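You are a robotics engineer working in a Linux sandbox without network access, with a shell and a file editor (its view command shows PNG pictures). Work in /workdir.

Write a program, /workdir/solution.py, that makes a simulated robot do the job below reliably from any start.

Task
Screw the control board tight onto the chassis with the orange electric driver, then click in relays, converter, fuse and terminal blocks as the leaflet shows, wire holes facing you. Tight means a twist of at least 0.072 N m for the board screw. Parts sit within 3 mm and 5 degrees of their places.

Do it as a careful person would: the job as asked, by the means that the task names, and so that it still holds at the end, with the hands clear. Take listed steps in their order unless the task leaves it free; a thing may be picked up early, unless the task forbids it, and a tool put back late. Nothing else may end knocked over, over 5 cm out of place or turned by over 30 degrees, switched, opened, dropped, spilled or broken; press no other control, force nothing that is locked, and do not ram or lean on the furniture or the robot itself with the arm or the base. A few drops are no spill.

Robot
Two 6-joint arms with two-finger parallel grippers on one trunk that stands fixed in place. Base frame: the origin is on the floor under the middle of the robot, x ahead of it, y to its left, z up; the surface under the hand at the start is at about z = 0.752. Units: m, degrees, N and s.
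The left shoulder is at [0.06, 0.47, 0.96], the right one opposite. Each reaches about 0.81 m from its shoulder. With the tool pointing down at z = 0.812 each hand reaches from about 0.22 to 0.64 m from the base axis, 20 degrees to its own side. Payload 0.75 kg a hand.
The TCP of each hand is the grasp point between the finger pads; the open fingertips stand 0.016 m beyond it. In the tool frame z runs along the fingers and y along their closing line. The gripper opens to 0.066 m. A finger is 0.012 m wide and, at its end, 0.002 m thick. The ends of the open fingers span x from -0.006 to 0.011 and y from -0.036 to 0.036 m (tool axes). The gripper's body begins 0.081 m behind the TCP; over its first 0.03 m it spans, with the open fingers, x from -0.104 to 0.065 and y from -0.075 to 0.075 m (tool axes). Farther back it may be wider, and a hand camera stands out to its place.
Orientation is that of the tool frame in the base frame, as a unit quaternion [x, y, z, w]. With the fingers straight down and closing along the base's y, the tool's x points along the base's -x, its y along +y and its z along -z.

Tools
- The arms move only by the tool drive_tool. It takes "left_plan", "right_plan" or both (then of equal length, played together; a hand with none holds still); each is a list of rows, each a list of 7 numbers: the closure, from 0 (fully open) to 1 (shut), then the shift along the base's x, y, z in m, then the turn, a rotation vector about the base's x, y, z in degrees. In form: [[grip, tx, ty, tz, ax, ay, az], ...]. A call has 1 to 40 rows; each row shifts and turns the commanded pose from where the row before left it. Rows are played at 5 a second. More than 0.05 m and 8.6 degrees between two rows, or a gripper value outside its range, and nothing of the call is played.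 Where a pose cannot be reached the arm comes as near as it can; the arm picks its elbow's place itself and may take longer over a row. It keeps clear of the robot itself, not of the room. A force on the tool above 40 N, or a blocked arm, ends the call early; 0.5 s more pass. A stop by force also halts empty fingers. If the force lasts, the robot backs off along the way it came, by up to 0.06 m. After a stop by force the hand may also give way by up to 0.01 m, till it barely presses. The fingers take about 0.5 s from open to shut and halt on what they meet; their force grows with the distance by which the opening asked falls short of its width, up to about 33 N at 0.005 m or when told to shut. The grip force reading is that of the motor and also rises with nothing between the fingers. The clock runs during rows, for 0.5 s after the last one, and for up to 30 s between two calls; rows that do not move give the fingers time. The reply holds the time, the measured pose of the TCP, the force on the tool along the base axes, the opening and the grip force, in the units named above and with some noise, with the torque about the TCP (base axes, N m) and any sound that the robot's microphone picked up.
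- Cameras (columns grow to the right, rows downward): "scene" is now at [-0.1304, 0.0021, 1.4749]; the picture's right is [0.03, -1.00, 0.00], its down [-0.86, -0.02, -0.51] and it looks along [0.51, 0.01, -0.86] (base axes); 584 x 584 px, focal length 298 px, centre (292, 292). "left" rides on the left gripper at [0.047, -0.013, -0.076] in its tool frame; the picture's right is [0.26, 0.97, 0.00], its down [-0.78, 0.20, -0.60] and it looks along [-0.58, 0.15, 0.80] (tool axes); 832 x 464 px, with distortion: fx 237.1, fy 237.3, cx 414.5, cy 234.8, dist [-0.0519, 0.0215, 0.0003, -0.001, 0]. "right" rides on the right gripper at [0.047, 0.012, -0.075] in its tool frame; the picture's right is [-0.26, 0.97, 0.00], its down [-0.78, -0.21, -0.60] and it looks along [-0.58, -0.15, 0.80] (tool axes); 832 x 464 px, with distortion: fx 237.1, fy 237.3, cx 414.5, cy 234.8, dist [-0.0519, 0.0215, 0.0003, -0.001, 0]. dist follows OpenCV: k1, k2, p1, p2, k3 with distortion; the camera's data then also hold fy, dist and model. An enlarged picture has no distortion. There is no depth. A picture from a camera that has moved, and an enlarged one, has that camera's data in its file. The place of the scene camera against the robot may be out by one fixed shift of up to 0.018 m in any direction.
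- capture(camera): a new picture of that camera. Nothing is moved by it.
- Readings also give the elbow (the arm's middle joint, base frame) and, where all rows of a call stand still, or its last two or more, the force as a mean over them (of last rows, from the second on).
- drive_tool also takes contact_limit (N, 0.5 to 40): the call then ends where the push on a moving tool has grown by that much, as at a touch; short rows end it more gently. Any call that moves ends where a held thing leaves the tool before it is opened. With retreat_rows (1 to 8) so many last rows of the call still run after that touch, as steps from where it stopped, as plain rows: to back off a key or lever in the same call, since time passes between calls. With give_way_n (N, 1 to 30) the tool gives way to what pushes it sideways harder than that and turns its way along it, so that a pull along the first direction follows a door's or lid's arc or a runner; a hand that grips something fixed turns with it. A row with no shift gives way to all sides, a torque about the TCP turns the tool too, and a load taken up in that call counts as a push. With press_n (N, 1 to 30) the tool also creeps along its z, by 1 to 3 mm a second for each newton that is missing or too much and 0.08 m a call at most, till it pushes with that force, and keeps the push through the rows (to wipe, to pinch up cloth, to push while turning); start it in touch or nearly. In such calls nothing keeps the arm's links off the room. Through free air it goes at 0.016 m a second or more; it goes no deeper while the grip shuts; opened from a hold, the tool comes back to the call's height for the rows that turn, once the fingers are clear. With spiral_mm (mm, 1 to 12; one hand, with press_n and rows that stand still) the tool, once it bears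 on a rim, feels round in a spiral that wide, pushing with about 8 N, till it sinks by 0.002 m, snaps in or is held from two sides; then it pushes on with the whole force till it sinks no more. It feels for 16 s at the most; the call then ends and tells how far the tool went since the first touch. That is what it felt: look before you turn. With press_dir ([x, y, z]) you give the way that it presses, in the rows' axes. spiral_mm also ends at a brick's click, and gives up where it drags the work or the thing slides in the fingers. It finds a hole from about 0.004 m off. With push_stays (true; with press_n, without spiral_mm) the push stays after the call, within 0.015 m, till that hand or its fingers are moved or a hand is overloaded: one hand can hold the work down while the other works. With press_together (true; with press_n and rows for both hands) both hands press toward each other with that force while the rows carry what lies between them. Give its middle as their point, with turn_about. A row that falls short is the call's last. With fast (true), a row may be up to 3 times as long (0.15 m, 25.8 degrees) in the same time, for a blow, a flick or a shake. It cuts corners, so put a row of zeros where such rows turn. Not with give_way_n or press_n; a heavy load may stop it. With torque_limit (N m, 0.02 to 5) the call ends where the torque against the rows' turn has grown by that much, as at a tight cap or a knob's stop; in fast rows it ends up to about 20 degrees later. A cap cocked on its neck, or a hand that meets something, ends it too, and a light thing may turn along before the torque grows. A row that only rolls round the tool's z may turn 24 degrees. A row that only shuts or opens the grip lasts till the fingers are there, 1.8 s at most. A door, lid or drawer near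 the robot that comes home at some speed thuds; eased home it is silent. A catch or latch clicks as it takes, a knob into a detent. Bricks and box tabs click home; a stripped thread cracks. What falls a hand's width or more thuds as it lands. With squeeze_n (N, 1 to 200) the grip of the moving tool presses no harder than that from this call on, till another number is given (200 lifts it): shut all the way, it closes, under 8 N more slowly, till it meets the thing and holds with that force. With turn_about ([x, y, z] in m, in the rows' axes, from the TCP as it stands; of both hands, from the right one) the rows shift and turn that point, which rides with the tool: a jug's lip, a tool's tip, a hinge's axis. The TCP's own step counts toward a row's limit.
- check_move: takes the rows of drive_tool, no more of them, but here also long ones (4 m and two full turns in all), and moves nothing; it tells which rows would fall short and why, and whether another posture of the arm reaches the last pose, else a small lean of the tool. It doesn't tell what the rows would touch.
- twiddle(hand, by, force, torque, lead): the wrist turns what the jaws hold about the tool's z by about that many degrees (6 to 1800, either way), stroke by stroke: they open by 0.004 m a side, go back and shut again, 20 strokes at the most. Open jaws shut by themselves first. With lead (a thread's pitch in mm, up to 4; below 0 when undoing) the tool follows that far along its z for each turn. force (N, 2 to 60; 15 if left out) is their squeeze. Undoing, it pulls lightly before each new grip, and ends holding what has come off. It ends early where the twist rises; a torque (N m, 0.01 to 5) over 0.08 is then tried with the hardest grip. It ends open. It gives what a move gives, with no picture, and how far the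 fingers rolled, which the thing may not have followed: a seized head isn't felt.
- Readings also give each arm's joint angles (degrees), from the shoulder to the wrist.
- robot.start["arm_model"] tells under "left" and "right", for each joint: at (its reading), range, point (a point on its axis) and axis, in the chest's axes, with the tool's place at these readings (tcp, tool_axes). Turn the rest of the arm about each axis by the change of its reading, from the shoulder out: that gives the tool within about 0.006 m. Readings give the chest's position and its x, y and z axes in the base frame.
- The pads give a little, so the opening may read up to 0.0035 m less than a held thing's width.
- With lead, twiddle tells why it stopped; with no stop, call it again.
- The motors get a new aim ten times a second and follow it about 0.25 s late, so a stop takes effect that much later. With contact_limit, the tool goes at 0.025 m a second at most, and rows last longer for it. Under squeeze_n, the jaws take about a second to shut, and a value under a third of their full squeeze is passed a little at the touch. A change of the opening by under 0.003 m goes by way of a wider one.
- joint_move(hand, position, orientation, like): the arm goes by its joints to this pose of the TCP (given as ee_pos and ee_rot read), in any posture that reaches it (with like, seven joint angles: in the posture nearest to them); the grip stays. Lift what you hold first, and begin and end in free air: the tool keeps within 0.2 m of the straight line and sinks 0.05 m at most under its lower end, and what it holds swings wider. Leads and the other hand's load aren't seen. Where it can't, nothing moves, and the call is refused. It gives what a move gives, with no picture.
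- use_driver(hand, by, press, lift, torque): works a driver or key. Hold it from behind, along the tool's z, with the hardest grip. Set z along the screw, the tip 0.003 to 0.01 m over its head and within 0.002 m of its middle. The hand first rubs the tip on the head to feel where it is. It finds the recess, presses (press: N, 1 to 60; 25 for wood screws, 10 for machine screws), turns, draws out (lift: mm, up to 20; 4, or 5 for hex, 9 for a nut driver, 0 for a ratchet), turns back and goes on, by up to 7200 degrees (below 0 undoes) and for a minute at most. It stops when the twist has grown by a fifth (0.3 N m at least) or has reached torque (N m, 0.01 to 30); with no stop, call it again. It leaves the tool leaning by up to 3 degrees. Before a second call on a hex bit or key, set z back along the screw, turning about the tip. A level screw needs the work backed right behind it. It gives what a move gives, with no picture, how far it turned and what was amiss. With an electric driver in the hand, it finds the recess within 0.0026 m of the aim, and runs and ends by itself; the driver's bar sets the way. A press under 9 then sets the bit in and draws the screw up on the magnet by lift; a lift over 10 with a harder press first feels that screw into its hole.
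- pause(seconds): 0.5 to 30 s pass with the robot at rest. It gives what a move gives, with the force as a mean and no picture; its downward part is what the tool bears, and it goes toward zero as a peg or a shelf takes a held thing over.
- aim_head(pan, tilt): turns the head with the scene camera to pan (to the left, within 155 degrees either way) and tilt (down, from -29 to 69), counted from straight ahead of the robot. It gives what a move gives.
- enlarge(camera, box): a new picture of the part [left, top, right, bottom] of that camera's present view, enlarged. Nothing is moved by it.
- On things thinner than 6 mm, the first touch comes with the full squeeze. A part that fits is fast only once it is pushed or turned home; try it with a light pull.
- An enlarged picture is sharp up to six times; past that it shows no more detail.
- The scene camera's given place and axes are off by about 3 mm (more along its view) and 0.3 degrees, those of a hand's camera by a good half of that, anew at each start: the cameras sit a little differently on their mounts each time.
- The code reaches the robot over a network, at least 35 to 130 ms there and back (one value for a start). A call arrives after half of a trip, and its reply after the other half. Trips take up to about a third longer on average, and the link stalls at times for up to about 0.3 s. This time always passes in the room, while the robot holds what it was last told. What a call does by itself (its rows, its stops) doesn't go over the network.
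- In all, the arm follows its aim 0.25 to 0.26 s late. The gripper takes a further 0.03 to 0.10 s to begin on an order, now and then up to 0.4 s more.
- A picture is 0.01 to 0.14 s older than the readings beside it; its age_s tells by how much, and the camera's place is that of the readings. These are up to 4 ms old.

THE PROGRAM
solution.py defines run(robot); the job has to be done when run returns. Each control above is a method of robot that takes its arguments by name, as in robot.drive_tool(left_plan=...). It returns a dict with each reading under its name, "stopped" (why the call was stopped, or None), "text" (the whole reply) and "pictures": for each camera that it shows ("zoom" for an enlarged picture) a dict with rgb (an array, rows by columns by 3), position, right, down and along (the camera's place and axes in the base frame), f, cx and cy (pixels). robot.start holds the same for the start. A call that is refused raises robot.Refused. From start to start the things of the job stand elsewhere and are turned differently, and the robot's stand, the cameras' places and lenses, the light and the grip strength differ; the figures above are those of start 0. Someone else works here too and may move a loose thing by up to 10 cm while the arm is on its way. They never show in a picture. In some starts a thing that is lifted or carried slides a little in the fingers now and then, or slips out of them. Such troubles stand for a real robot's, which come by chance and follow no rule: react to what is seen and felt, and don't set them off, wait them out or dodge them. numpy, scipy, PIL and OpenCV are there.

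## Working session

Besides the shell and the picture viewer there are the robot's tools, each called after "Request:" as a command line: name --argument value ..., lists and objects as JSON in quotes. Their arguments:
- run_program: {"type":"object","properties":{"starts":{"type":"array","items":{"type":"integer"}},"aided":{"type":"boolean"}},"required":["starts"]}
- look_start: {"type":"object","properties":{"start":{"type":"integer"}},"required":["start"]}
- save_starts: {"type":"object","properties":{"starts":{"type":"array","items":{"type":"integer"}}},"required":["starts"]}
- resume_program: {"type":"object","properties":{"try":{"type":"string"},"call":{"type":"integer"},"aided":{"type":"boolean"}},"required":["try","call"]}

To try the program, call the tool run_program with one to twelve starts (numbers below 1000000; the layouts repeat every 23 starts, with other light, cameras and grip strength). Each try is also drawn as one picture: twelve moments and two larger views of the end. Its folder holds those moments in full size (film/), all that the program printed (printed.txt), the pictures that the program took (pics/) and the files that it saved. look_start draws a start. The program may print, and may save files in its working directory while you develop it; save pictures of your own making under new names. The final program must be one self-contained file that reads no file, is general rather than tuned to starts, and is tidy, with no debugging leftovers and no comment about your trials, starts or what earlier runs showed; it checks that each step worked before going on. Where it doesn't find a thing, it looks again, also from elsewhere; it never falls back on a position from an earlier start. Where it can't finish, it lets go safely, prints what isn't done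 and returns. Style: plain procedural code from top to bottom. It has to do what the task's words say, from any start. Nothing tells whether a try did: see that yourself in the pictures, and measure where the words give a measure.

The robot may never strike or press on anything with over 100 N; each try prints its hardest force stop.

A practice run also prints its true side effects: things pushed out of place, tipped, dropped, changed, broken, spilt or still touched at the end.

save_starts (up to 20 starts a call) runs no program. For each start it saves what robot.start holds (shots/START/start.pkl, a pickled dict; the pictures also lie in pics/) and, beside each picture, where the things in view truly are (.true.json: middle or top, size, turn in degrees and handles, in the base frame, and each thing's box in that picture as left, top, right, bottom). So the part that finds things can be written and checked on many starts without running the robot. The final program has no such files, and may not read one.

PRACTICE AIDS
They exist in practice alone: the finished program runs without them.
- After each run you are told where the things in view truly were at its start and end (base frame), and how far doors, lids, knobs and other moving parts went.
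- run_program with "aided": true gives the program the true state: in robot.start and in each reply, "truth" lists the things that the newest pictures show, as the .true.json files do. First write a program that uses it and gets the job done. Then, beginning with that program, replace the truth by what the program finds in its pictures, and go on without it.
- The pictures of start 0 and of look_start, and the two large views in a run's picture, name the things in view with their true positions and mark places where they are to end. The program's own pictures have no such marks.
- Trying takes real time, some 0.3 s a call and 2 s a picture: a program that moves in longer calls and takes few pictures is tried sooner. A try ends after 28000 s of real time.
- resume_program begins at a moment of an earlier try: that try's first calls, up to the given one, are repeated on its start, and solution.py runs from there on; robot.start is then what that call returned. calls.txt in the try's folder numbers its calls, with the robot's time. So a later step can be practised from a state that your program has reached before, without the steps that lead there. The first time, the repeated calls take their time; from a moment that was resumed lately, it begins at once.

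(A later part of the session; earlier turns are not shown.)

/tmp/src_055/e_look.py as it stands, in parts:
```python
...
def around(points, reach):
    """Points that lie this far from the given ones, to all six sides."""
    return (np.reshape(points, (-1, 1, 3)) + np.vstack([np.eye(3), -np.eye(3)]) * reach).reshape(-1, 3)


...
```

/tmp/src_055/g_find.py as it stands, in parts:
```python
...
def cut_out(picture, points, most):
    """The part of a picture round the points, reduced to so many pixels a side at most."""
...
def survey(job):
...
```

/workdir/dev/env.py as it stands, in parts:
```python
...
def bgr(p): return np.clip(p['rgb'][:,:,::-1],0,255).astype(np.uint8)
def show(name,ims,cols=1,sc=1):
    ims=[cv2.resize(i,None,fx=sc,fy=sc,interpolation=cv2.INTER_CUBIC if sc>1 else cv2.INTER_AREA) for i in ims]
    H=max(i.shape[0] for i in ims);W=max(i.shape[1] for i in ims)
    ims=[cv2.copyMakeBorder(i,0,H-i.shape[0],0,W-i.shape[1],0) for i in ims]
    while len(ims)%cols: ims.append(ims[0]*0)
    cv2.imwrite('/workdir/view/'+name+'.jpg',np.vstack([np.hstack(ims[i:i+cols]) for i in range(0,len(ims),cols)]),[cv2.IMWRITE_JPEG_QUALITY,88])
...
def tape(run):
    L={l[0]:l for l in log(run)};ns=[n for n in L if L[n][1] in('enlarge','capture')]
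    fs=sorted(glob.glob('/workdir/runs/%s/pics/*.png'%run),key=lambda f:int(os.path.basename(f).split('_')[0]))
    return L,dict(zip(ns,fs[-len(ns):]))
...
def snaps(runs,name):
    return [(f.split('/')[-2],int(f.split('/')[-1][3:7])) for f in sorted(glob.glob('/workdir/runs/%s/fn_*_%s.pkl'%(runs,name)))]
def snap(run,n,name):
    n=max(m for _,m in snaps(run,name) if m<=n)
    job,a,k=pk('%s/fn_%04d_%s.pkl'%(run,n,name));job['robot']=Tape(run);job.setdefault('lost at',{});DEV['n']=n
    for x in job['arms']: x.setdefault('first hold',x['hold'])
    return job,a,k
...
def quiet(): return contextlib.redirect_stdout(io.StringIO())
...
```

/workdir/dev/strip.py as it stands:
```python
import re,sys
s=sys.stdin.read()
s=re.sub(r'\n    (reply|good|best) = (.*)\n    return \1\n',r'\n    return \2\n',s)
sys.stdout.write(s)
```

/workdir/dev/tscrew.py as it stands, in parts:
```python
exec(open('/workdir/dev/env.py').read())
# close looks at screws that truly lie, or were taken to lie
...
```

Request:
run_program --starts '[303,304,307,309,310,311,312,313]' --aided true

```text
start 303: the program ran to its end; ended at 1231 s after 1036 calls; force stops 0; side effects: none; picture: runs/055_start303/film.png
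truly, at the start (base frame, m): control board middle [0.348, 0.289, 0.775], turned -86.0 degrees; board screw middle [0.575, -0.228, 0.75], turned -52.0 degrees; board screw middle [0.418, -0.474, 0.754], turned 157.0 degrees; board screw middle [0.369, -0.25, 0.75], turned 88.0 degrees; board screw middle [0.565, -0.146, 0.75], turned -111.0 degrees; blue relay middle [0.633, -0.008, 0.757], turned -93.0 degrees; yellow relay middle [0.278, 0.001, 0.757], turned 96.0 degrees; yellow relay middle [0.563, 0.228, 0.761], turned 74.0 degrees; blue relay middle [0.287, 0.124, 0.757], turned -35.0 degrees; white converter middle [0.646, 0.23, 0.749], turned -21.0 degrees; red fuse carrier middle [0.514, 0.288, 0.757], turned 160.0 degrees; grey terminal block middle [0.389, -0.519, 0.751], turned -77.0 degrees; green terminal block middle [0.294, -0.188, 0.751], turned -7.0 degrees; orange terminal block middle [0.476, -0.52, 0.751], turned -64.0 degrees; control chassis middle [0.43, -0.05, 0.765], turned -90.0 degrees; electric cross screwdriver middle [0.574, -0.338, 0.899], turned -90.0 degrees
truly, at the end (base frame, m): control board middle [0.43, -0.05, 0.785], turned -90.0 degrees; board screw middle [0.493, -0.15, 0.77], turned -12.0 degrees; blue relay middle [0.633, -0.008, 0.757], turned -93.0 degrees; yellow relay middle [0.278, 0.001, 0.757], turned 96.0 degrees; yellow relay middle [0.564, 0.221, 0.761], turned 75.0 degrees; blue relay middle [0.287, 0.124, 0.757], turned -35.0 degrees; white converter middle [0.646, 0.23, 0.749], turned -21.0 degrees; red fuse carrier middle [0.514, 0.288, 0.757], turned 160.0 degrees; grey terminal block middle [0.389, -0.519, 0.751], turned -77.0 degrees; green terminal block middle [0.294, -0.188, 0.751], turned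 -7.0 degrees; orange terminal block middle [0.476, -0.52, 0.751], turned -64.0 degrees; cross screwdriver middle [0.575, -0.424, 0.841], turned -90.0 degrees; electric cross screwdriver middle [0.574, -0.338, 0.899], turned -90.0 degrees; terminal tray middle [0.415, -0.37, 0.744], turned -90.0 degrees
truly, parts that move: way bar (green end pushed in: it drives in; red: o slides from -5 (shut) to 5 (open) mm: 5 at the start, 5 to 5 on the way, 5 at the end; electric cross screwdriver shaft turns from 0 (shut) to 360 (open) degrees: -0 at the start, -0 to -0 on the way, -0 at the end
done 8 of 9
While DROP board 0.32 [0.42 0.19 0.81] 53
While DROP screw 0.28 [ 0.55 -0.12  0.8 ] 127
While DROP screw 0.86 [0.36 0.05 0.81] 198
While DROP screw 0.41 [ 0.41 -0.21  0.81] 260
While DROP yellow relay 0.05 [0.56 0.23 0.79] 341
While trying to set a screw at (-63, -100): no screw is to be seen
While trying to set a screw at (-63, -100): no screw is to be seen
While trying to set a screw at (-63, -100): no screw is to be seen
While trying to set a screw at (-63, -100): no screw is to be seen
While trying to set a screw at (-63, -100): no screw is to be seen
While trying to set a screw at (-63, -100): no screw is to be seen
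While trying to set a screw at (-63, -100): no screw is to be seen
While trying to set a screw at (-63, -100): no screw is to be seen

start 304: the program ran to its end; ended at 692 s after 547 calls; force stops 0; side effects: none; picture: runs/055_start304/film.png
truly, at the start (base frame, m): control board middle [0.36, 0.332, 0.775], turned -87.0 degrees; board screw middle [0.366, -0.457, 0.75], turned 124.0 degrees; board screw middle [0.6, -0.133, 0.75], turned -168.0 degrees; board screw middle [0.396, -0.454, 0.75], turned -92.0 degrees; blue relay middle [0.572, 0.202, 0.761], turned 165.0 degrees; yellow relay middle [0.46, 0.496, 0.757], turned 134.0 degrees; yellow relay middle [0.582, 0.496, 0.757], turned 13.0 degrees; blue relay middle [0.723, 0.404, 0.757], turned 91.0 degrees; white converter middle [0.568, 0.346, 0.753], turned -18.0 degrees; red fuse carrier middle [0.648, 0.059, 0.753], turned 172.0 degrees; grey terminal block middle [0.356, -0.171, 0.751], turned -51.0 degrees; green terminal block middle [0.344, -0.082, 0.751], turned -25.0 degrees; orange terminal block middle [0.562, -0.391, 0.751], turned 140.0 degrees; control chassis middle [0.48, 0.0, 0.765], turned -90.0 degrees; electric cross screwdriver middle [0.624, -0.288, 0.899], turned -90.0 degrees; terminal tray middle [0.474, -0.295, 0.744], turned -88.0 degrees
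truly, at the end (base frame, m): control board middle [0.48, 0.0, 0.785], turned -90.0 degrees; board screw middle [0.454, -0.163, 0.75], turned 158.0 degrees; blue relay middle [0.324, 0.001, 0.757], turned -180.0 degrees; yellow relay middle [0.46, 0.496, 0.757], turned 134.0 degrees; yellow relay middle [0.582, 0.496, 0.757], turned 13.0 degrees; blue relay middle [0.723, 0.404, 0.757], turned 91.0 degrees; white converter middle [0.568, 0.346, 0.753], turned -18.0 degrees; red fuse carrier middle [0.323, -0.132, 0.753], turned 85.0 degrees; grey terminal block middle [0.356, -0.171, 0.751], turned -51.0 degrees; green terminal block middle [0.344, -0.082, 0.751], turned -25.0 degrees; orange terminal block middle [0.562, -0.391, 0.751], turned 140.0 degrees
truly, parts that move: way bar (green end pushed in: it drives in; red: o slides from -5 (shut) to 5 (open) mm: 5 at the start, 5 to 5 on the way, 5 at the end; electric cross screwdriver shaft turns from 0 (shut) to 360 (open) degrees: -0 at the start, -0 to -0 on the way, -0 at the end
done 7 of 9
While DROP board 0.29 [0.42 0.27 0.81] 67
While DROP screw 0.4 [ 0.44 -0.27  0.82] 125
While DROP screw 0.5 [ 0.45 -0.19  0.9 ] 212
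While DROP screw 0.5 [ 0.4  -0.11  0.83] 299
While trying to set a screw at (63, -100): the screw isn't where it was seen
While trying to set a screw at (63, -100): no hand can get at the screw
While trying to set a screw at (63, -100): no hand can get at the screw
While trying to set a screw at (63, -100): the screw isn't where it was seen
While trying to set a screw at (63, -100): the fingers didn't close on the screw as they should
While trying to set a screw at (63, -100): the fingers didn't close on the screw as they should
While trying to set a screw at (63, -100): the fingers didn't close on the screw as they should
While trying to set a screw at (63, -100): the fingers didn't close on the screw as they should

start 307: the program ran to its end; ended at 1100 s after 935 calls; force stops 0; side effects: none; picture: runs/055_start307/film.png
truly, at the start (base frame, m): control board middle [0.365, 0.26, 0.775], turned -90.0 degrees; board screw middle [0.352, 0.12, 0.75], turned 135.0 degrees; board screw middle [0.263, -0.061, 0.75], turned 75.0 degrees; board screw middle [0.272, -0.03, 0.75], turned -134.0 degrees; blue relay middle [0.565, -0.104, 0.757], turned -49.0 degrees; yellow relay middle [0.652, 0.225, 0.757], turned 92.0 degrees; yellow relay middle [0.563, 0.195, 0.761], turned 151.0 degrees; blue relay middle [0.587, -0.029, 0.757], turned 87.0 degrees; white converter middle [0.469, 0.432, 0.749], turned -18.0 degrees; red fuse carrier middle [0.42, 0.12, 0.753], turned 139.0 degrees; grey terminal block middle [0.507, -0.394, 0.751], turned -46.0 degrees; green terminal block middle [0.462, -0.318, 0.751], turned 179.0 degrees; orange terminal block middle [0.433, -0.56, 0.751], turned 27.0 degrees; control chassis middle [0.43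, -0.05, 0.765], turned -90.0 degrees; relay tray middle [0.535, 0.27, 0.744], turned -90.0 degrees; electric cross screwdriver middle [0.574, -0.338, 0.899], turned -90.0 degrees
truly, at the end (base frame, m): control board middle [0.43, -0.05, 0.785], turned -90.0 degrees; board screw middle [0.493, -0.15, 0.77], turned 137.0 degrees; blue relay middle [0.565, -0.104, 0.757], turned -49.0 degrees; yellow relay middle [0.652, 0.225, 0.757], turned 92.0 degrees; yellow relay middle [0.563, 0.195, 0.761], turned 151.0 degrees; blue relay middle [0.587, -0.029, 0.757], turned 87.0 degrees; white converter middle [0.469, 0.432, 0.749], turned -18.0 degrees; red fuse carrier middle [0.42, 0.12, 0.753], turned 139.0 degrees; grey terminal block middle [0.507, -0.394, 0.751], turned -46.0 degrees; green terminal block middle [0.462, -0.318, 0.751], turned 179.0 degrees; orange terminal block middle [0.433, -0.56, 0.751], turned 27.0 degrees; cross screwdriver middle [0.575, -0.424, 0.841], turned -90.0 degrees; terminal tray middle [0.408, -0.382, 0.744], turned -83.0 degrees
truly, parts that move: way bar (green end pushed in: it drives in; red: o slides from -5 (shut) to 5 (open) mm: 5 at the start, 5 to 5 on the way, 5 at the end; electric cross screwdriver shaft turns from 0 (shut) to 360 (open) degrees: -0 at the start, -0 to -0 on the way, -0 at the end
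done 8 of 9
While DROP board 0.85 [ 0.43 -0.01  0.8 ] 49
While DROP screw 0.56 [ 0.39 -0.01  0.81] 106
While DROP screw 0.14 [0.35 0.12 0.79] 167
While DROP screw 0.78 [ 0.48 -0.16  0.88] 220
While trying to set a screw at (-63, -100): no screw is to be seen
While trying to set a screw at (-63, -100): the screw isn't where it was seen
While trying to set a screw at (-63, -100): no screw is to be seen
While trying to set a screw at (-63, -100): the screw isn't where it was seen
While trying to set a screw at (-63, -100): no screw is to be seen
While trying to set a screw at (-63, -100): no screw is to be seen
While trying to set a screw at (-63, -100): no screw is to be seen
While trying to set a screw at (-63, -100): no screw is to be seen
While trying to set a screw at (-63, -100): the screw isn't where it was seen

start 309: the program ran to its end; ended at 363 s after 297 calls; force stops 0; side effects: none; picture: runs/055_start309/film.png
truly, at the start (base frame, m): control board middle [0.403, 0.302, 0.775], turned -94.0 degrees; board screw middle [0.417, -0.168, 0.75], turned -152.0 degrees; board screw middle [0.404, -0.309, 0.743], turned -96.0 degrees; board screw middle [0.338, -0.112, 0.75], turned -47.0 degrees; blue relay middle [0.497, 0.522, 0.757], turned -152.0 degrees; yellow relay middle [0.633, 0.262, 0.761], turned -1.0 degrees; yellow relay middle [0.553, 0.304, 0.761], turned -13.0 degrees; blue relay middle [0.616, 0.382, 0.761], turned -122.0 degrees; white converter middle [0.728, 0.34, 0.749], turned -47.0 degrees; red fuse carrier middle [0.441, 0.484, 0.753], turned -135.0 degrees; grey terminal block middle [0.391, -0.299, 0.751], turned -156.0 degrees; green terminal block middle [0.579, -0.174, 0.751], turned 159.0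 degrees; orange terminal block middle [0.548, -0.262, 0.751], turned -28.0 degrees; control chassis middle [0.48, 0.0, 0.765], turned -90.0 degrees; electric cross screwdriver middle [0.624, -0.287, 0.899], turned -90.0 degrees; relay tray middle [0.585, 0.32, 0.744], turned -90.0 degrees
truly, at the end (base frame, m): control board middle [0.48, 0.001, 0.785], turned -90.0 degrees; board screw middle [0.417, 0.101, 0.77], turned -121.0 degrees; board screw middle [0.543, -0.1, 0.77], turned 146.0 degrees; board screw middle [0.417, -0.099, 0.77], turned -66.0 degrees; board screw middle [0.543, 0.1, 0.77], turned -18.0 degrees; blue relay middle [0.497, 0.522, 0.757], turned -152.0 degrees; yellow relay middle [0.633, 0.262, 0.761], turned -1.0 degrees; yellow relay middle [0.553, 0.304, 0.761], turned -13.0 degrees; blue relay middle [0.616, 0.382, 0.761], turned -122.0 degrees; white converter middle [0.728, 0.34, 0.749], turned -47.0 degrees; red fuse carrier middle [0.441, 0.484, 0.753], turned -135.0 degrees; grey terminal block middle [0.389, -0.3, 0.751], turned -177.0 degrees; green terminal block middle [0.579, -0.174, 0.751], turned 159.0 degrees; orange terminal block middle [0.548, -0.262, 0.751], turned -28.0 degrees
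truly, parts that move: electric cross screwdriver shaft turns from 0 (shut) to 360 (open) degrees: -0 at the start, -0 to -0 on the way, -0 at the end; way bar (green end pushed in: it drives in; red: o slides from -5 (shut) to 5 (open) mm: 5 at the start, 5 to 5 on the way, 5 at the end
done 9 of 9
While DROP board 0.19 [0.43 0.26 0.82] 85
While DROP screw 0.14 [ 0.34 -0.11  0.78] 142

start 310: the program ran to its end; ended at 907 s after 844 calls; force stops 0; side effects: none; picture: runs/055_start310/film.png
truly, at the start (base frame, m): control board middle [0.384, 0.392, 0.775], turned -93.0 degrees; board screw middle [0.624, 0.02, 0.75], turned -70.0 degrees; board screw middle [0.43, -0.08, 0.75], turned 51.0 degrees; board screw middle [0.339, -0.335, 0.75], turned -23.0 degrees; board screw middle [0.597, -0.001, 0.75], turned -52.0 degrees; blue relay middle [0.733, 0.499, 0.757], turned 124.0 degrees; yellow relay middle [0.565, 0.426, 0.761], turned 53.0 degrees; yellow relay middle [0.559, 0.509, 0.761], turned 5.0 degrees; blue relay middle [0.566, 0.56, 0.761], turned 159.0 degrees; white converter middle [0.632, 0.105, 0.749], turned -67.0 degrees; red fuse carrier middle [0.672, 0.436, 0.753], turned -132.0 degrees; grey terminal block middle [0.341, 0.027, 0.751], turned -31.0 degrees; green terminal block middle [0.542, -0.235, 0.751], turned -127.0 degrees; orange terminal block middle [0.615, -0.108, 0.751], turned -174.0 degrees; electric cross screwdriver middle [0.624, -0.188, 0.899], turned -90.0 degrees; terminal tray middle [0.465, -0.22, 0.744], turned -90.0 degrees
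truly, at the end (base frame, m): control board middle [0.48, 0.099, 0.785], turned -90.0 degrees; board screw middle [0.543, 0.2, 0.77], turned -79.0 degrees; board screw middle [0.424, 0.12, 0.775], turned 56.0 degrees; board screw middle [0.417, 0.2, 0.77], turned 38.0 degrees; board screw middle [0.543, 0.0, 0.77], turned 133.0 degrees; blue relay middle [0.733, 0.499, 0.757], turned 124.0 degrees; yellow relay middle [0.565, 0.426, 0.761], turned 53.0 degrees; yellow relay middle [0.559, 0.509, 0.761], turned 5.0 degrees; blue relay middle [0.566, 0.56, 0.761], turned 159.0 degrees; white converter middle [0.632, 0.105, 0.749], turned -67.0 degrees; red fuse carrier middle [0.672, 0.436, 0.753], turned -132.0 degrees; grey terminal block middle [0.341, 0.027, 0.751], turned -31.0 degrees; green terminal block middle [0.542, -0.235, 0.751], turned -127.0 degrees; board rest middle [0.384, 0.392, 0.75], turned -93.0 degrees
truly, parts that move: way bar (green end pushed in: it drives in; red: o slides from -5 (shut) to 5 (open) mm: 5 at the start, 5 to 5 on the way, 5 at the end; electric cross screwdriver shaft turns from 0 (shut) to 360 (open) degrees: -0 at the start, -0 to -0 on the way, -0 at the end
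done 8 of 9
While DROP board 0.85 [0.48 0.12 0.82] 70
While trying to seat the board: the board doesn't go over its pins
While DROP screw 0.68 [0.51 0.19 0.81] 232
While DROP screw 0.65 [0.44 0.12 0.83] 292
While trying to set a screw at (-63, 100): no hand can get at the screw
While trying to set a screw at (-63, 100): no hand can get at the screw
While trying to set a screw at (63, -100): the screw doesn't point down from the fingers
While trying to set a screw at (-63, -100): no hand can get at the screw
While trying to set a screw at (-63, -100): no screw is to be seen
While trying to set a screw at (-63, -100): no hand can get at the screw
While trying to set a screw at (-63, -100): no hand can get at the screw
While trying to set a screw at (-63, -100): no screw is to be seen
While trying to set a screw at (-63, -100): no hand can get at the screw
While trying to set a screw at (-63, -100): no hand can get at the screw
While trying to set a screw at (-63, -100): the screw isn't where it was seen
While trying to set a screw at (-63, -100): the screw isn't where it was seen

start 311: the program ran to its end; ended at 959 s after 750 calls; force stops 0; side effects: none; picture: runs/055_start311/film.png
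truly, at the start (base frame, m): control board middle [0.324, 0.156, 0.775], turned -90.0 degrees; board screw middle [0.449, -0.457, 0.754], turned -175.0 degrees; board screw middle [0.263, -0.307, 0.75], turned 47.0 degrees; board screw middle [0.303, -0.331, 0.75], turned -49.0 degrees; board screw middle [0.351, -0.407, 0.75], turned 173.0 degrees; blue relay middle [0.66, 0.176, 0.757], turned 56.0 degrees; yellow relay middle [0.592, -0.132, 0.757], turned -14.0 degrees; yellow relay middle [0.585, -0.017, 0.757], turned -170.0 degrees; blue relay middle [0.68, 0.254, 0.757], turned 161.0 degrees; white converter middle [0.388, 0.305, 0.749], turned 127.0 degrees; red fuse carrier middle [0.571, -0.087, 0.753], turned -159.0 degrees; grey terminal block middle [0.292, -0.547, 0.751], turned -149.0 degrees; green terminal block middle [0.563, -0.233, 0.751], turned 109.0 degrees; orange terminal block middle [0.38, -0.327, 0.751], turned 24.0 degrees; relay tray middle [0.535, 0.17, 0.744], turned -90.0 degrees; control chassis middle [0.43, -0.15, 0.765], turned -90.0 degrees
truly, at the end (base frame, m): control board middle [0.43, -0.15, 0.785], turned -90.0 degrees; board screw middle [0.493, -0.25, 0.77], turned 16.0 degrees; board screw middle [0.352, -0.258, 0.763], turned -80.0 degrees; blue relay middle [0.66, 0.176, 0.757], turned 56.0 degrees; yellow relay middle [0.592, -0.132, 0.757], turned -14.0 degrees; yellow relay middle [0.585, -0.017, 0.757], turned -170.0 degrees; blue relay middle [0.68, 0.254, 0.757], turned 161.0 degrees; white converter middle [0.388, 0.305, 0.749], turned 127.0 degrees; red fuse carrier middle [0.571, -0.087, 0.753], turned -159.0 degrees; grey terminal block middle [0.292, -0.547, 0.751], turned -149.0 degrees; green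 terminal block middle [0.563, -0.233, 0.751], turned 109.0 degrees; orange terminal block middle [0.38, -0.327, 0.751], turned 24.0 degrees; cross screwdriver middle [0.575, -0.524, 0.841], turned -90.0 degrees; electric cross screwdriver middle [0.574, -0.438, 0.899], turned -90.0 degrees; terminal tray middle [0.446, -0.44, 0.744], turned -78.0 degrees; way bar (green end pushed in: it drives in; red: o middle [0.569, -0.438, 0.848], slid to 0.005 (shut -0.005, open 0.005)
truly, parts that move: way bar (green end pushed in: it drives in; red: o slides from -5 (shut) to 5 (open) mm: 5 at the start, 5 to 5 on the way, 5 at the end; electric cross screwdriver shaft turns from 0 (shut) to 360 (open) degrees: -0 at the start, -0 to -0 on the way, -0 at the end
done 8 of 9
While DROP board 0.49 [0.4  0.04 0.8 ] 49
While DROP screw 0.6 [ 0.52 -0.21  0.88] 106
While DROP screw 0.47 [ 0.35 -0.27  0.81] 195
While trying to set a screw at (-63, -100): the screw isn't where it was seen
While trying to set a screw at (-63, -100): the screw isn't where it was seen
While trying to set a screw at (-63, -100): the screw isn't where it was seen
While trying to set a screw at (-63, -100): no screw is to be seen
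While trying to set a screw at (-63, -100): the screw isn't where it was seen
While trying to set a screw at (-63, -100): no screw is to be seen
While trying to set a screw at (-63, -100): the screw isn't where it was seen
While trying to set a screw at (-63, -100): the screw isn't where it was seen
While trying to set a screw at (-63, -100): the screw isn't where it was seen

start 312: the program ran to its end; ended at 754 s after 611 calls; force stops 0; side effects: none; picture: runs/055_start312/film.png
truly, at the start (base frame, m): control board middle [0.366, 0.452, 0.775], turned -89.0 degrees; board screw middle [0.508, -0.283, 0.75], turned -148.0 degrees; board screw middle [0.403, -0.325, 0.754], turned -98.0 degrees; board screw middle [0.26, -0.236, 0.75], turned -155.0 degrees; board screw middle [0.316, -0.058, 0.75], turned 85.0 degrees; blue relay middle [0.555, 0.611, 0.757], turned 140.0 degrees; yellow relay middle [0.554, 0.454, 0.761], turned 160.0 degrees; yellow relay middle [0.567, 0.401, 0.761], turned 172.0 degrees; blue relay middle [0.484, 0.59, 0.757], turned 26.0 degrees; white converter middle [0.552, 0.338, 0.753], turned 99.0 degrees; red fuse carrier middle [0.658, 0.456, 0.753], turned 102.0 degrees; grey terminal block middle [0.321, -0.272, 0.751], turned -141.0 degrees; green terminal block middle [0.493, -0.183, 0.751], turned -129.0 degrees; orange terminal block middle [0.487, -0.355, 0.751], turned 156.0 degrees; electric cross screwdriver middle [0.574, -0.187, 0.899], turned -90.0 degrees; control chassis middle [0.43, 0.1, 0.765], turned -90.0 degrees
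truly, at the end (base frame, m): control board middle [0.43, 0.1, 0.785], turned -90.0 degrees; board screw middle [0.367, 0.2, 0.77], turned -151.0 degrees; board screw middle [0.324, -0.061, 0.743], turned 102.0 degrees; blue relay middle [0.555, 0.611, 0.757], turned 140.0 degrees; yellow relay middle [0.554, 0.454, 0.761], turned 160.0 degrees; yellow relay middle [0.567, 0.401, 0.761], turned 172.0 degrees; blue relay middle [0.484, 0.59, 0.757], turned 26.0 degrees; white converter middle [0.552, 0.338, 0.753], turned 99.0 degrees; red fuse carrier middle [0.658, 0.456, 0.753], turned 102.0 degrees; grey terminal block middle [0.321, -0.272, 0.751], turned -141.0 degrees; green terminal block middle [0.493, -0.183, 0.751], turned -129.0 degrees; orange terminal block middle [0.487, -0.355, 0.751], turned 156.0 degrees; board rest middle [0.366, 0.452, 0.75], turned -89.0 degrees
truly, parts that move: way bar (green end pushed in: it drives in; red: o slides from -5 (shut) to 5 (open) mm: 5 at the start, 5 to 5 on the way, 5 at the end; electric cross screwdriver shaft turns from 0 (shut) to 360 (open) degrees: -0 at the start, -0 to -0 on the way, -0 at the end
done 8 of 9
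While DROP board 0.1 [0.37 0.44 0.8 ] 48
While DROP screw 0.09 [ 0.31 -0.06  0.79] 149
While DROP screw 0.05 [ 0.5  -0.29  0.79] 225
While trying to set a screw at (-63, -100): no hand can get at the screw
While trying to set a screw at (-63, -100): no hand can get at the screw
While trying to set a screw at (-63, -100): no screw is to be seen
While trying to set a screw at (-63, -100): no hand can get at the screw
While trying to set a screw at (-63, -100): no hand can get at the screw
While trying to set a screw at (-63, -100): no hand can get at the screw
While trying to set a screw at (-63, -100): no hand can get at the screw
While trying to set a screw at (-63, -100): no hand can get at the screw
While trying to set a screw at (-63, -100): no hand can get at the screw

start 313: the program ran to its end; ended at 830 s after 742 calls; force stops 0; side effects: none; picture: runs/055_start313/film.png
truly, at the start (base frame, m): control board middle [0.341, 0.277, 0.775], turned -91.0 degrees; board screw middle [0.263, -0.146, 0.75], turned 38.0 degrees; board screw middle [0.397, -0.524, 0.75], turned 39.0 degrees; board screw middle [0.533, -0.21, 0.75], turned -176.0 degrees; board screw middle [0.419, -0.33, 0.754], turned 74.0 degrees; blue relay middle [0.625, 0.145, 0.757], turned 41.0 degrees; yellow relay middle [0.573, -0.057, 0.757], turned -77.0 degrees; yellow relay middle [0.745, 0.287, 0.757], turned 156.0 degrees; blue relay middle [0.554, 0.29, 0.761], turned 126.0 degrees; white converter middle [0.469, 0.456, 0.749], turned -46.0 degrees; red fuse carrier middle [0.462, 0.122, 0.753], turned 77.0 degrees; grey terminal block middle [0.36, -0.37, 0.751], turned 0.0 degrees; green terminal block middle [0.572, -0.168, 0.751], turned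 -68.0 degrees; orange terminal block middle [0.345, -0.222, 0.751], turned -115.0 degrees; control chassis middle [0.43, -0.05, 0.765], turned -90.0 degrees; relay tray middle [0.52, 0.272, 0.744], turned -90.0 degrees
truly, at the end (base frame, m): control board middle [0.43, -0.051, 0.785], turned -90.0 degrees; board screw middle [0.367, 0.05, 0.77], turned -25.0 degrees; board screw middle [0.493, 0.05, 0.77], turned 109.0 degrees; blue relay middle [0.625, 0.145, 0.757], turned 41.0 degrees; yellow relay middle [0.573, -0.057, 0.757], turned -77.0 degrees; yellow relay middle [0.745, 0.287, 0.757], turned 156.0 degrees; blue relay middle [0.554, 0.29, 0.761], turned 126.0 degrees; white converter middle [0.469, 0.456, 0.749], turned -46.0 degrees; red fuse carrier middle [0.462, 0.122, 0.753], turned 76.0 degrees; grey terminal block middle [0.36, -0.37, 0.751], turned 0.0 degrees; green terminal block middle [0.572, -0.168, 0.751], turned -68.0 degrees; orange terminal block middle [0.345, -0.222, 0.751], turned -115.0 degrees; cross screwdriver middle [0.575, -0.424, 0.841], turned -90.0 degrees
truly, parts that move: way bar (green end pushed in: it drives in; red: o slides from -5 (shut) to 5 (open) mm: 5 at the start, 5 to 5 on the way, 5 at the end; electric cross screwdriver shaft turns from 0 (shut) to 360 (open) degrees: -0 at the start, -0 to -0 on the way, -0 at the end
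done 8 of 9
While DROP board 0.65 [0.45 0.06 0.82] 49
While DROP screw 0.87 [0.49 0.04 0.89] 132
While trying to set a screw at (-63, -100): something is in the way of the left hand
While trying to set a screw at (-63, -100): the screw isn't where it was seen
While trying to set a screw at (-63, -100): something is in the way of the left hand
While trying to set a screw at (-63, -100): something is in the way of the left hand
While trying to set a screw at (-63, -100): the screw isn't where it was seen
While trying to set a screw at (-63, -100): no screw is to be seen
While trying to set a screw at (-63, -100): no hand can get at the screw
While trying to set a screw at (-63, -100): no screw is to be seen
While trying to set a screw at (-63, -100): no screw is to be seen
```

```bash
cd /workdir; for d in $(cat /tmp/natural.txt); do f=$d/out.txt; [ -f $f ] || f=$d/printed.txt; grep -H "has left" $f; done | sed 's/.*: the //' | sort | uniq -c; cat > /tmp/s4.py <<'EOF'
exec(open('/workdir/dev/env.py').read())
ims=[]
for s in (303,304,307,310,311,312,313):
    run='055_start%d'%s
    ns=[n for _,n in snaps(run,'survey')];L=tape(run)[0];last=None;odd=None
    for n in ns[2:]:
        T=[t for m in range(n,n+22) if m in L and L[m][2].get('camera')=='scene' for t in (L[m][3].get('truth') or []) if t['name']=='board screw']
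        S=sorted({(tuple(t['centre']),t['tilt'],t['yaw']) for t in T if t['tilt']>5 or t['centre'][2] not in (0.77,0.75,0.754)})
        if S!=last: print(run,n,S)
        last=S
        if S: odd=S[0][0]
    job,a,k=snap(run,ns[-1],'survey')
    pics=[]
    def take_stock(job,picture): pics.append(picture)
    with quiet(): survey(job)
    p=np.array(odd if odd else job['lost at']['screw']*[1,1,0]+[0,0,.77])
    c=cut_out(pics[0],around(p,0.06),900);ims.append(cv2.resize(bgr(c),None,fx=1.6,fy=1.6,interpolation=cv2.INTER_CUBIC))
show('a',ims,4)
EOF
python3 /tmp/s4.py | cut -c1-200
```

```text
      7 blue relay has left the left hand
      3 blue relay has left the right hand
      7 board has left the left hand
      8 converter has left the left hand
      2 fuse has left the left hand
      3 fuse has left the right hand
      1 green terminal block has left the left hand
      7 green terminal block has left the right hand
      8 grey terminal block has left the right hand
      5 orange terminal block has left the right hand
      7 yellow relay has left the left hand
      2 yellow relay has left the right hand
055_start303 129 []
055_start303 200 [((0.373, 0.048, 0.775), 77, -68.0)]
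055_start303 262 [((0.375, 0.044, 0.775), 81, -100.0)]
055_start304 127 [((0.47, -0.261, 0.747), 81, 117.0)]
055_start304 214 [((0.352, -0.123, 0.743), 81, 59.0), ((0.47, -0.261, 0.747), 81, 117.0)]
055_start304 301 [((0.352, -0.123, 0.743), 81, 59.0), ((0.453, -0.164, 0.75), 180, 150.0)]
055_start304 456 [((0.352, -0.123, 0.743), 81, 59.0), ((0.454, -0.163, 0.75), 180, 151.0)]
055_start304 480 [((0.352, -0.123, 0.743), 81, 59.0), ((0.454, -0.163, 0.75), 180, 152.0)]
055_start304 522 [((0.352, -0.123, 0.743), 81, 59.0), ((0.453, -0.163, 0.75), 180, 161.0)]
055_start307 108 [((0.389, -0.014, 0.782), 0, 107.0)]
055_start307 222 [((0.389, -0.014, 0.782), 0, 107.0), ((0.481, -0.148, 0.758), 81, 36.0)]
055_start307 235 [((0.389, -0.014, 0.782), 0, 107.0)]
055_start307 299 []
055_start310 174 [((0.597, -0.001, 0.75), 13, -52.0)]
055_start310 234 [((0.508, 0.183, 0.782), 0, -78.0), ((0.597, -0.001, 0.75), 13, -52.0)]
055_start310 294 [((0.423, 0.121, 0.775), 81, 56.0), ((0.597, -0.001, 0.75), 13, -52.0)]
055_start310 446 [((0.319, 0.146, 0.743), 81, -23.0), ((0.424, 0.12, 0.775), 81, 56.0)]
055_start310 506 [((0.424, 0.12, 0.775), 81, 56.0)]
055_start311 108 [((0.581, -0.202, 0.743), 81, 127.0)]
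055_start311 197 [((0.352, -0.258, 0.763), 46, -80.0), ((0.581, -0.202, 0.743), 81, 127.0)]
055_start311 267 [((0.352, -0.258, 0.763), 46, -80.0)]
055_start312 151 [((0.324, -0.061, 0.743), 81, 102.0)]
055_start313 134 [((0.479, 0.048, 0.782), 0, 74.0)]
055_start313 274 [((0.484, 0.065, 0.765), 180, -80.0)]
```

View /workdir/view/a.jpg

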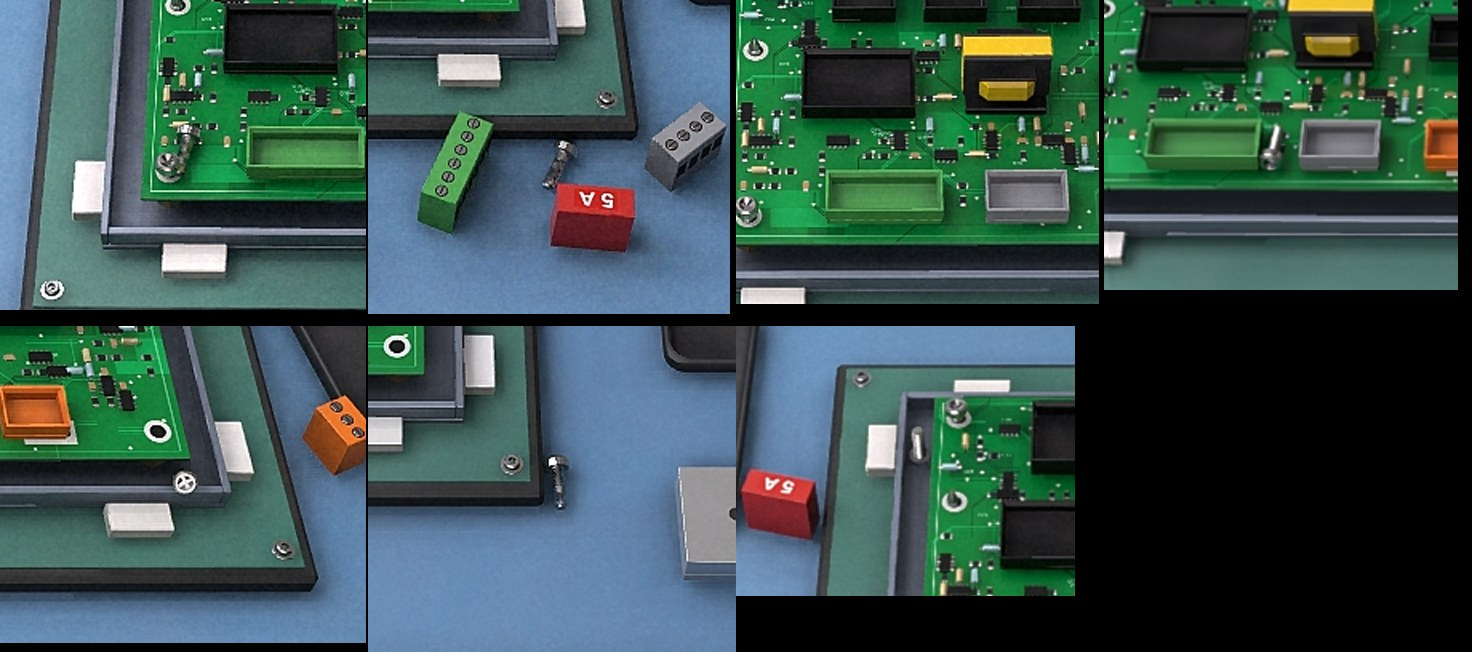

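```bash
cd /workdir && cat final.sh && ./final.sh && python3 dev/lint.py; python3 -m pyflakes solution.py 2>&1 | head; sed -n 1,30p solution.py; grep -n "#" solution.py | grep -v "# -----" | cut -c1-150; grep -n -i "open(\|pickle\|truth\|DEV\|note(\|sketch\|trial\|import " solution.py; cmp solution.py dev/cand_055.py && echo same
```

```text
#!/bin/bash
cd /workdir && cat src/[a-z]_*.py | grep -v '# DEV$' | python3 dev/strip.py > solution.py && python3 -c "exec(open('solution.py').read())" && wc -l solution.py && awk 'length>120{print FILENAME": "FNR": "length}' solution.py
2779 solution.py
unused fn run
['chest position', 'point', 'terminal', 'terminal tray', 'relay tray', 'down', 'along', 'position', 'cx', 'cy', 'text', 'ij', 'snap', 'pop', 'place', 'left']
python3.13: No module named pyflakes
"""Put a control unit together: seat the board on its chassis, screw it tight with the electric driver, and click the
relays, the converter, the fuse and the terminal blocks into their sockets.

Things are found by fitting models of their edges to pictures, and the same fits tell where the hands truly are. Each
step is checked by sight, sound or feel, and is done again from a fresh look if it went wrong; see run() at the end.
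"""
import cv2
import numpy as np
from scipy.spatial.transform import Rotation

cv2.setNumThreads(1)

MM = 0.001
X, Y, Z = np.eye(3)


# ------------------------------------------------------------------ poses (4 x 4 matrices)

def turn(axis, degrees):
    """Rotation matrix about a unit axis."""
    x, y, z = axis
    k = np.array([[0, -z, y], [z, 0, -x], [-y, x, 0]])
    a = np.radians(degrees)
    return np.eye(3) + np.sin(a) * k + (1 - np.cos(a)) * (k @ k)


def pose(position=(0, 0, 0), rotation=None):
    out = np.eye(4)
    out[:3, 3] = position
    if rotation is not None:
91:# Joint vectors are in degrees: heading, shoulder, elbow, forearm roll, wrist pitch, wrist roll.
96:JOINT_SPARE = np.array([3, 1, 6, 5, 4, 5])          # what plans keep in hand
97:JOINT_RESERVE = np.array([4, 0.2, 4, 4, 2.5, 2.5])  # what is left beyond the limits above
98:JOINT_STIFFNESS = np.radians([60, 300, 230, 80, 120, 20])       # N m for each degree
99:# How a hand truly lies against its readings: base twist, joint offsets, sag under gravity, tool twist.
226:# An edge model is an array with one row for each sample point on an edge of a thing.
230:POLISHED, THREADED = 0, -1      # in the column LIGHT, for bare metal
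493:# Colour under even light, and how much its brightness counts beside its hue.
501:DECK_FRONT, DECK_TOP = 0.195, 0.828     # the plate that carries the arms
503:# Colour, size and socket height of the parts as they sit on the board: x away from the robot, y to its left.
508:# The print on the parts' tops: its letters, their width, and whether they are lighter (1) or darker (-1) than the part.
511:# The leaflet's plan, in its order.
646:# In the order in which they are looked for.
1135:        # Rows may end where the wrist is straight; a move by the joints gets past that.
1644:PAD = mm(3.4, 0, 11)        # where the pads bear on a thing, in the tool frame
2586:    # The tip mustn't be pressed on the holder's floor: that would run the motor.
7:import cv2
8:import numpy as np
9:from scipy.spatial.transform import Rotation
86:    """Six standard deviations of a pose; each argument is one number or three."""
795:    """Standard deviations of the hand's true frame."""
same
```

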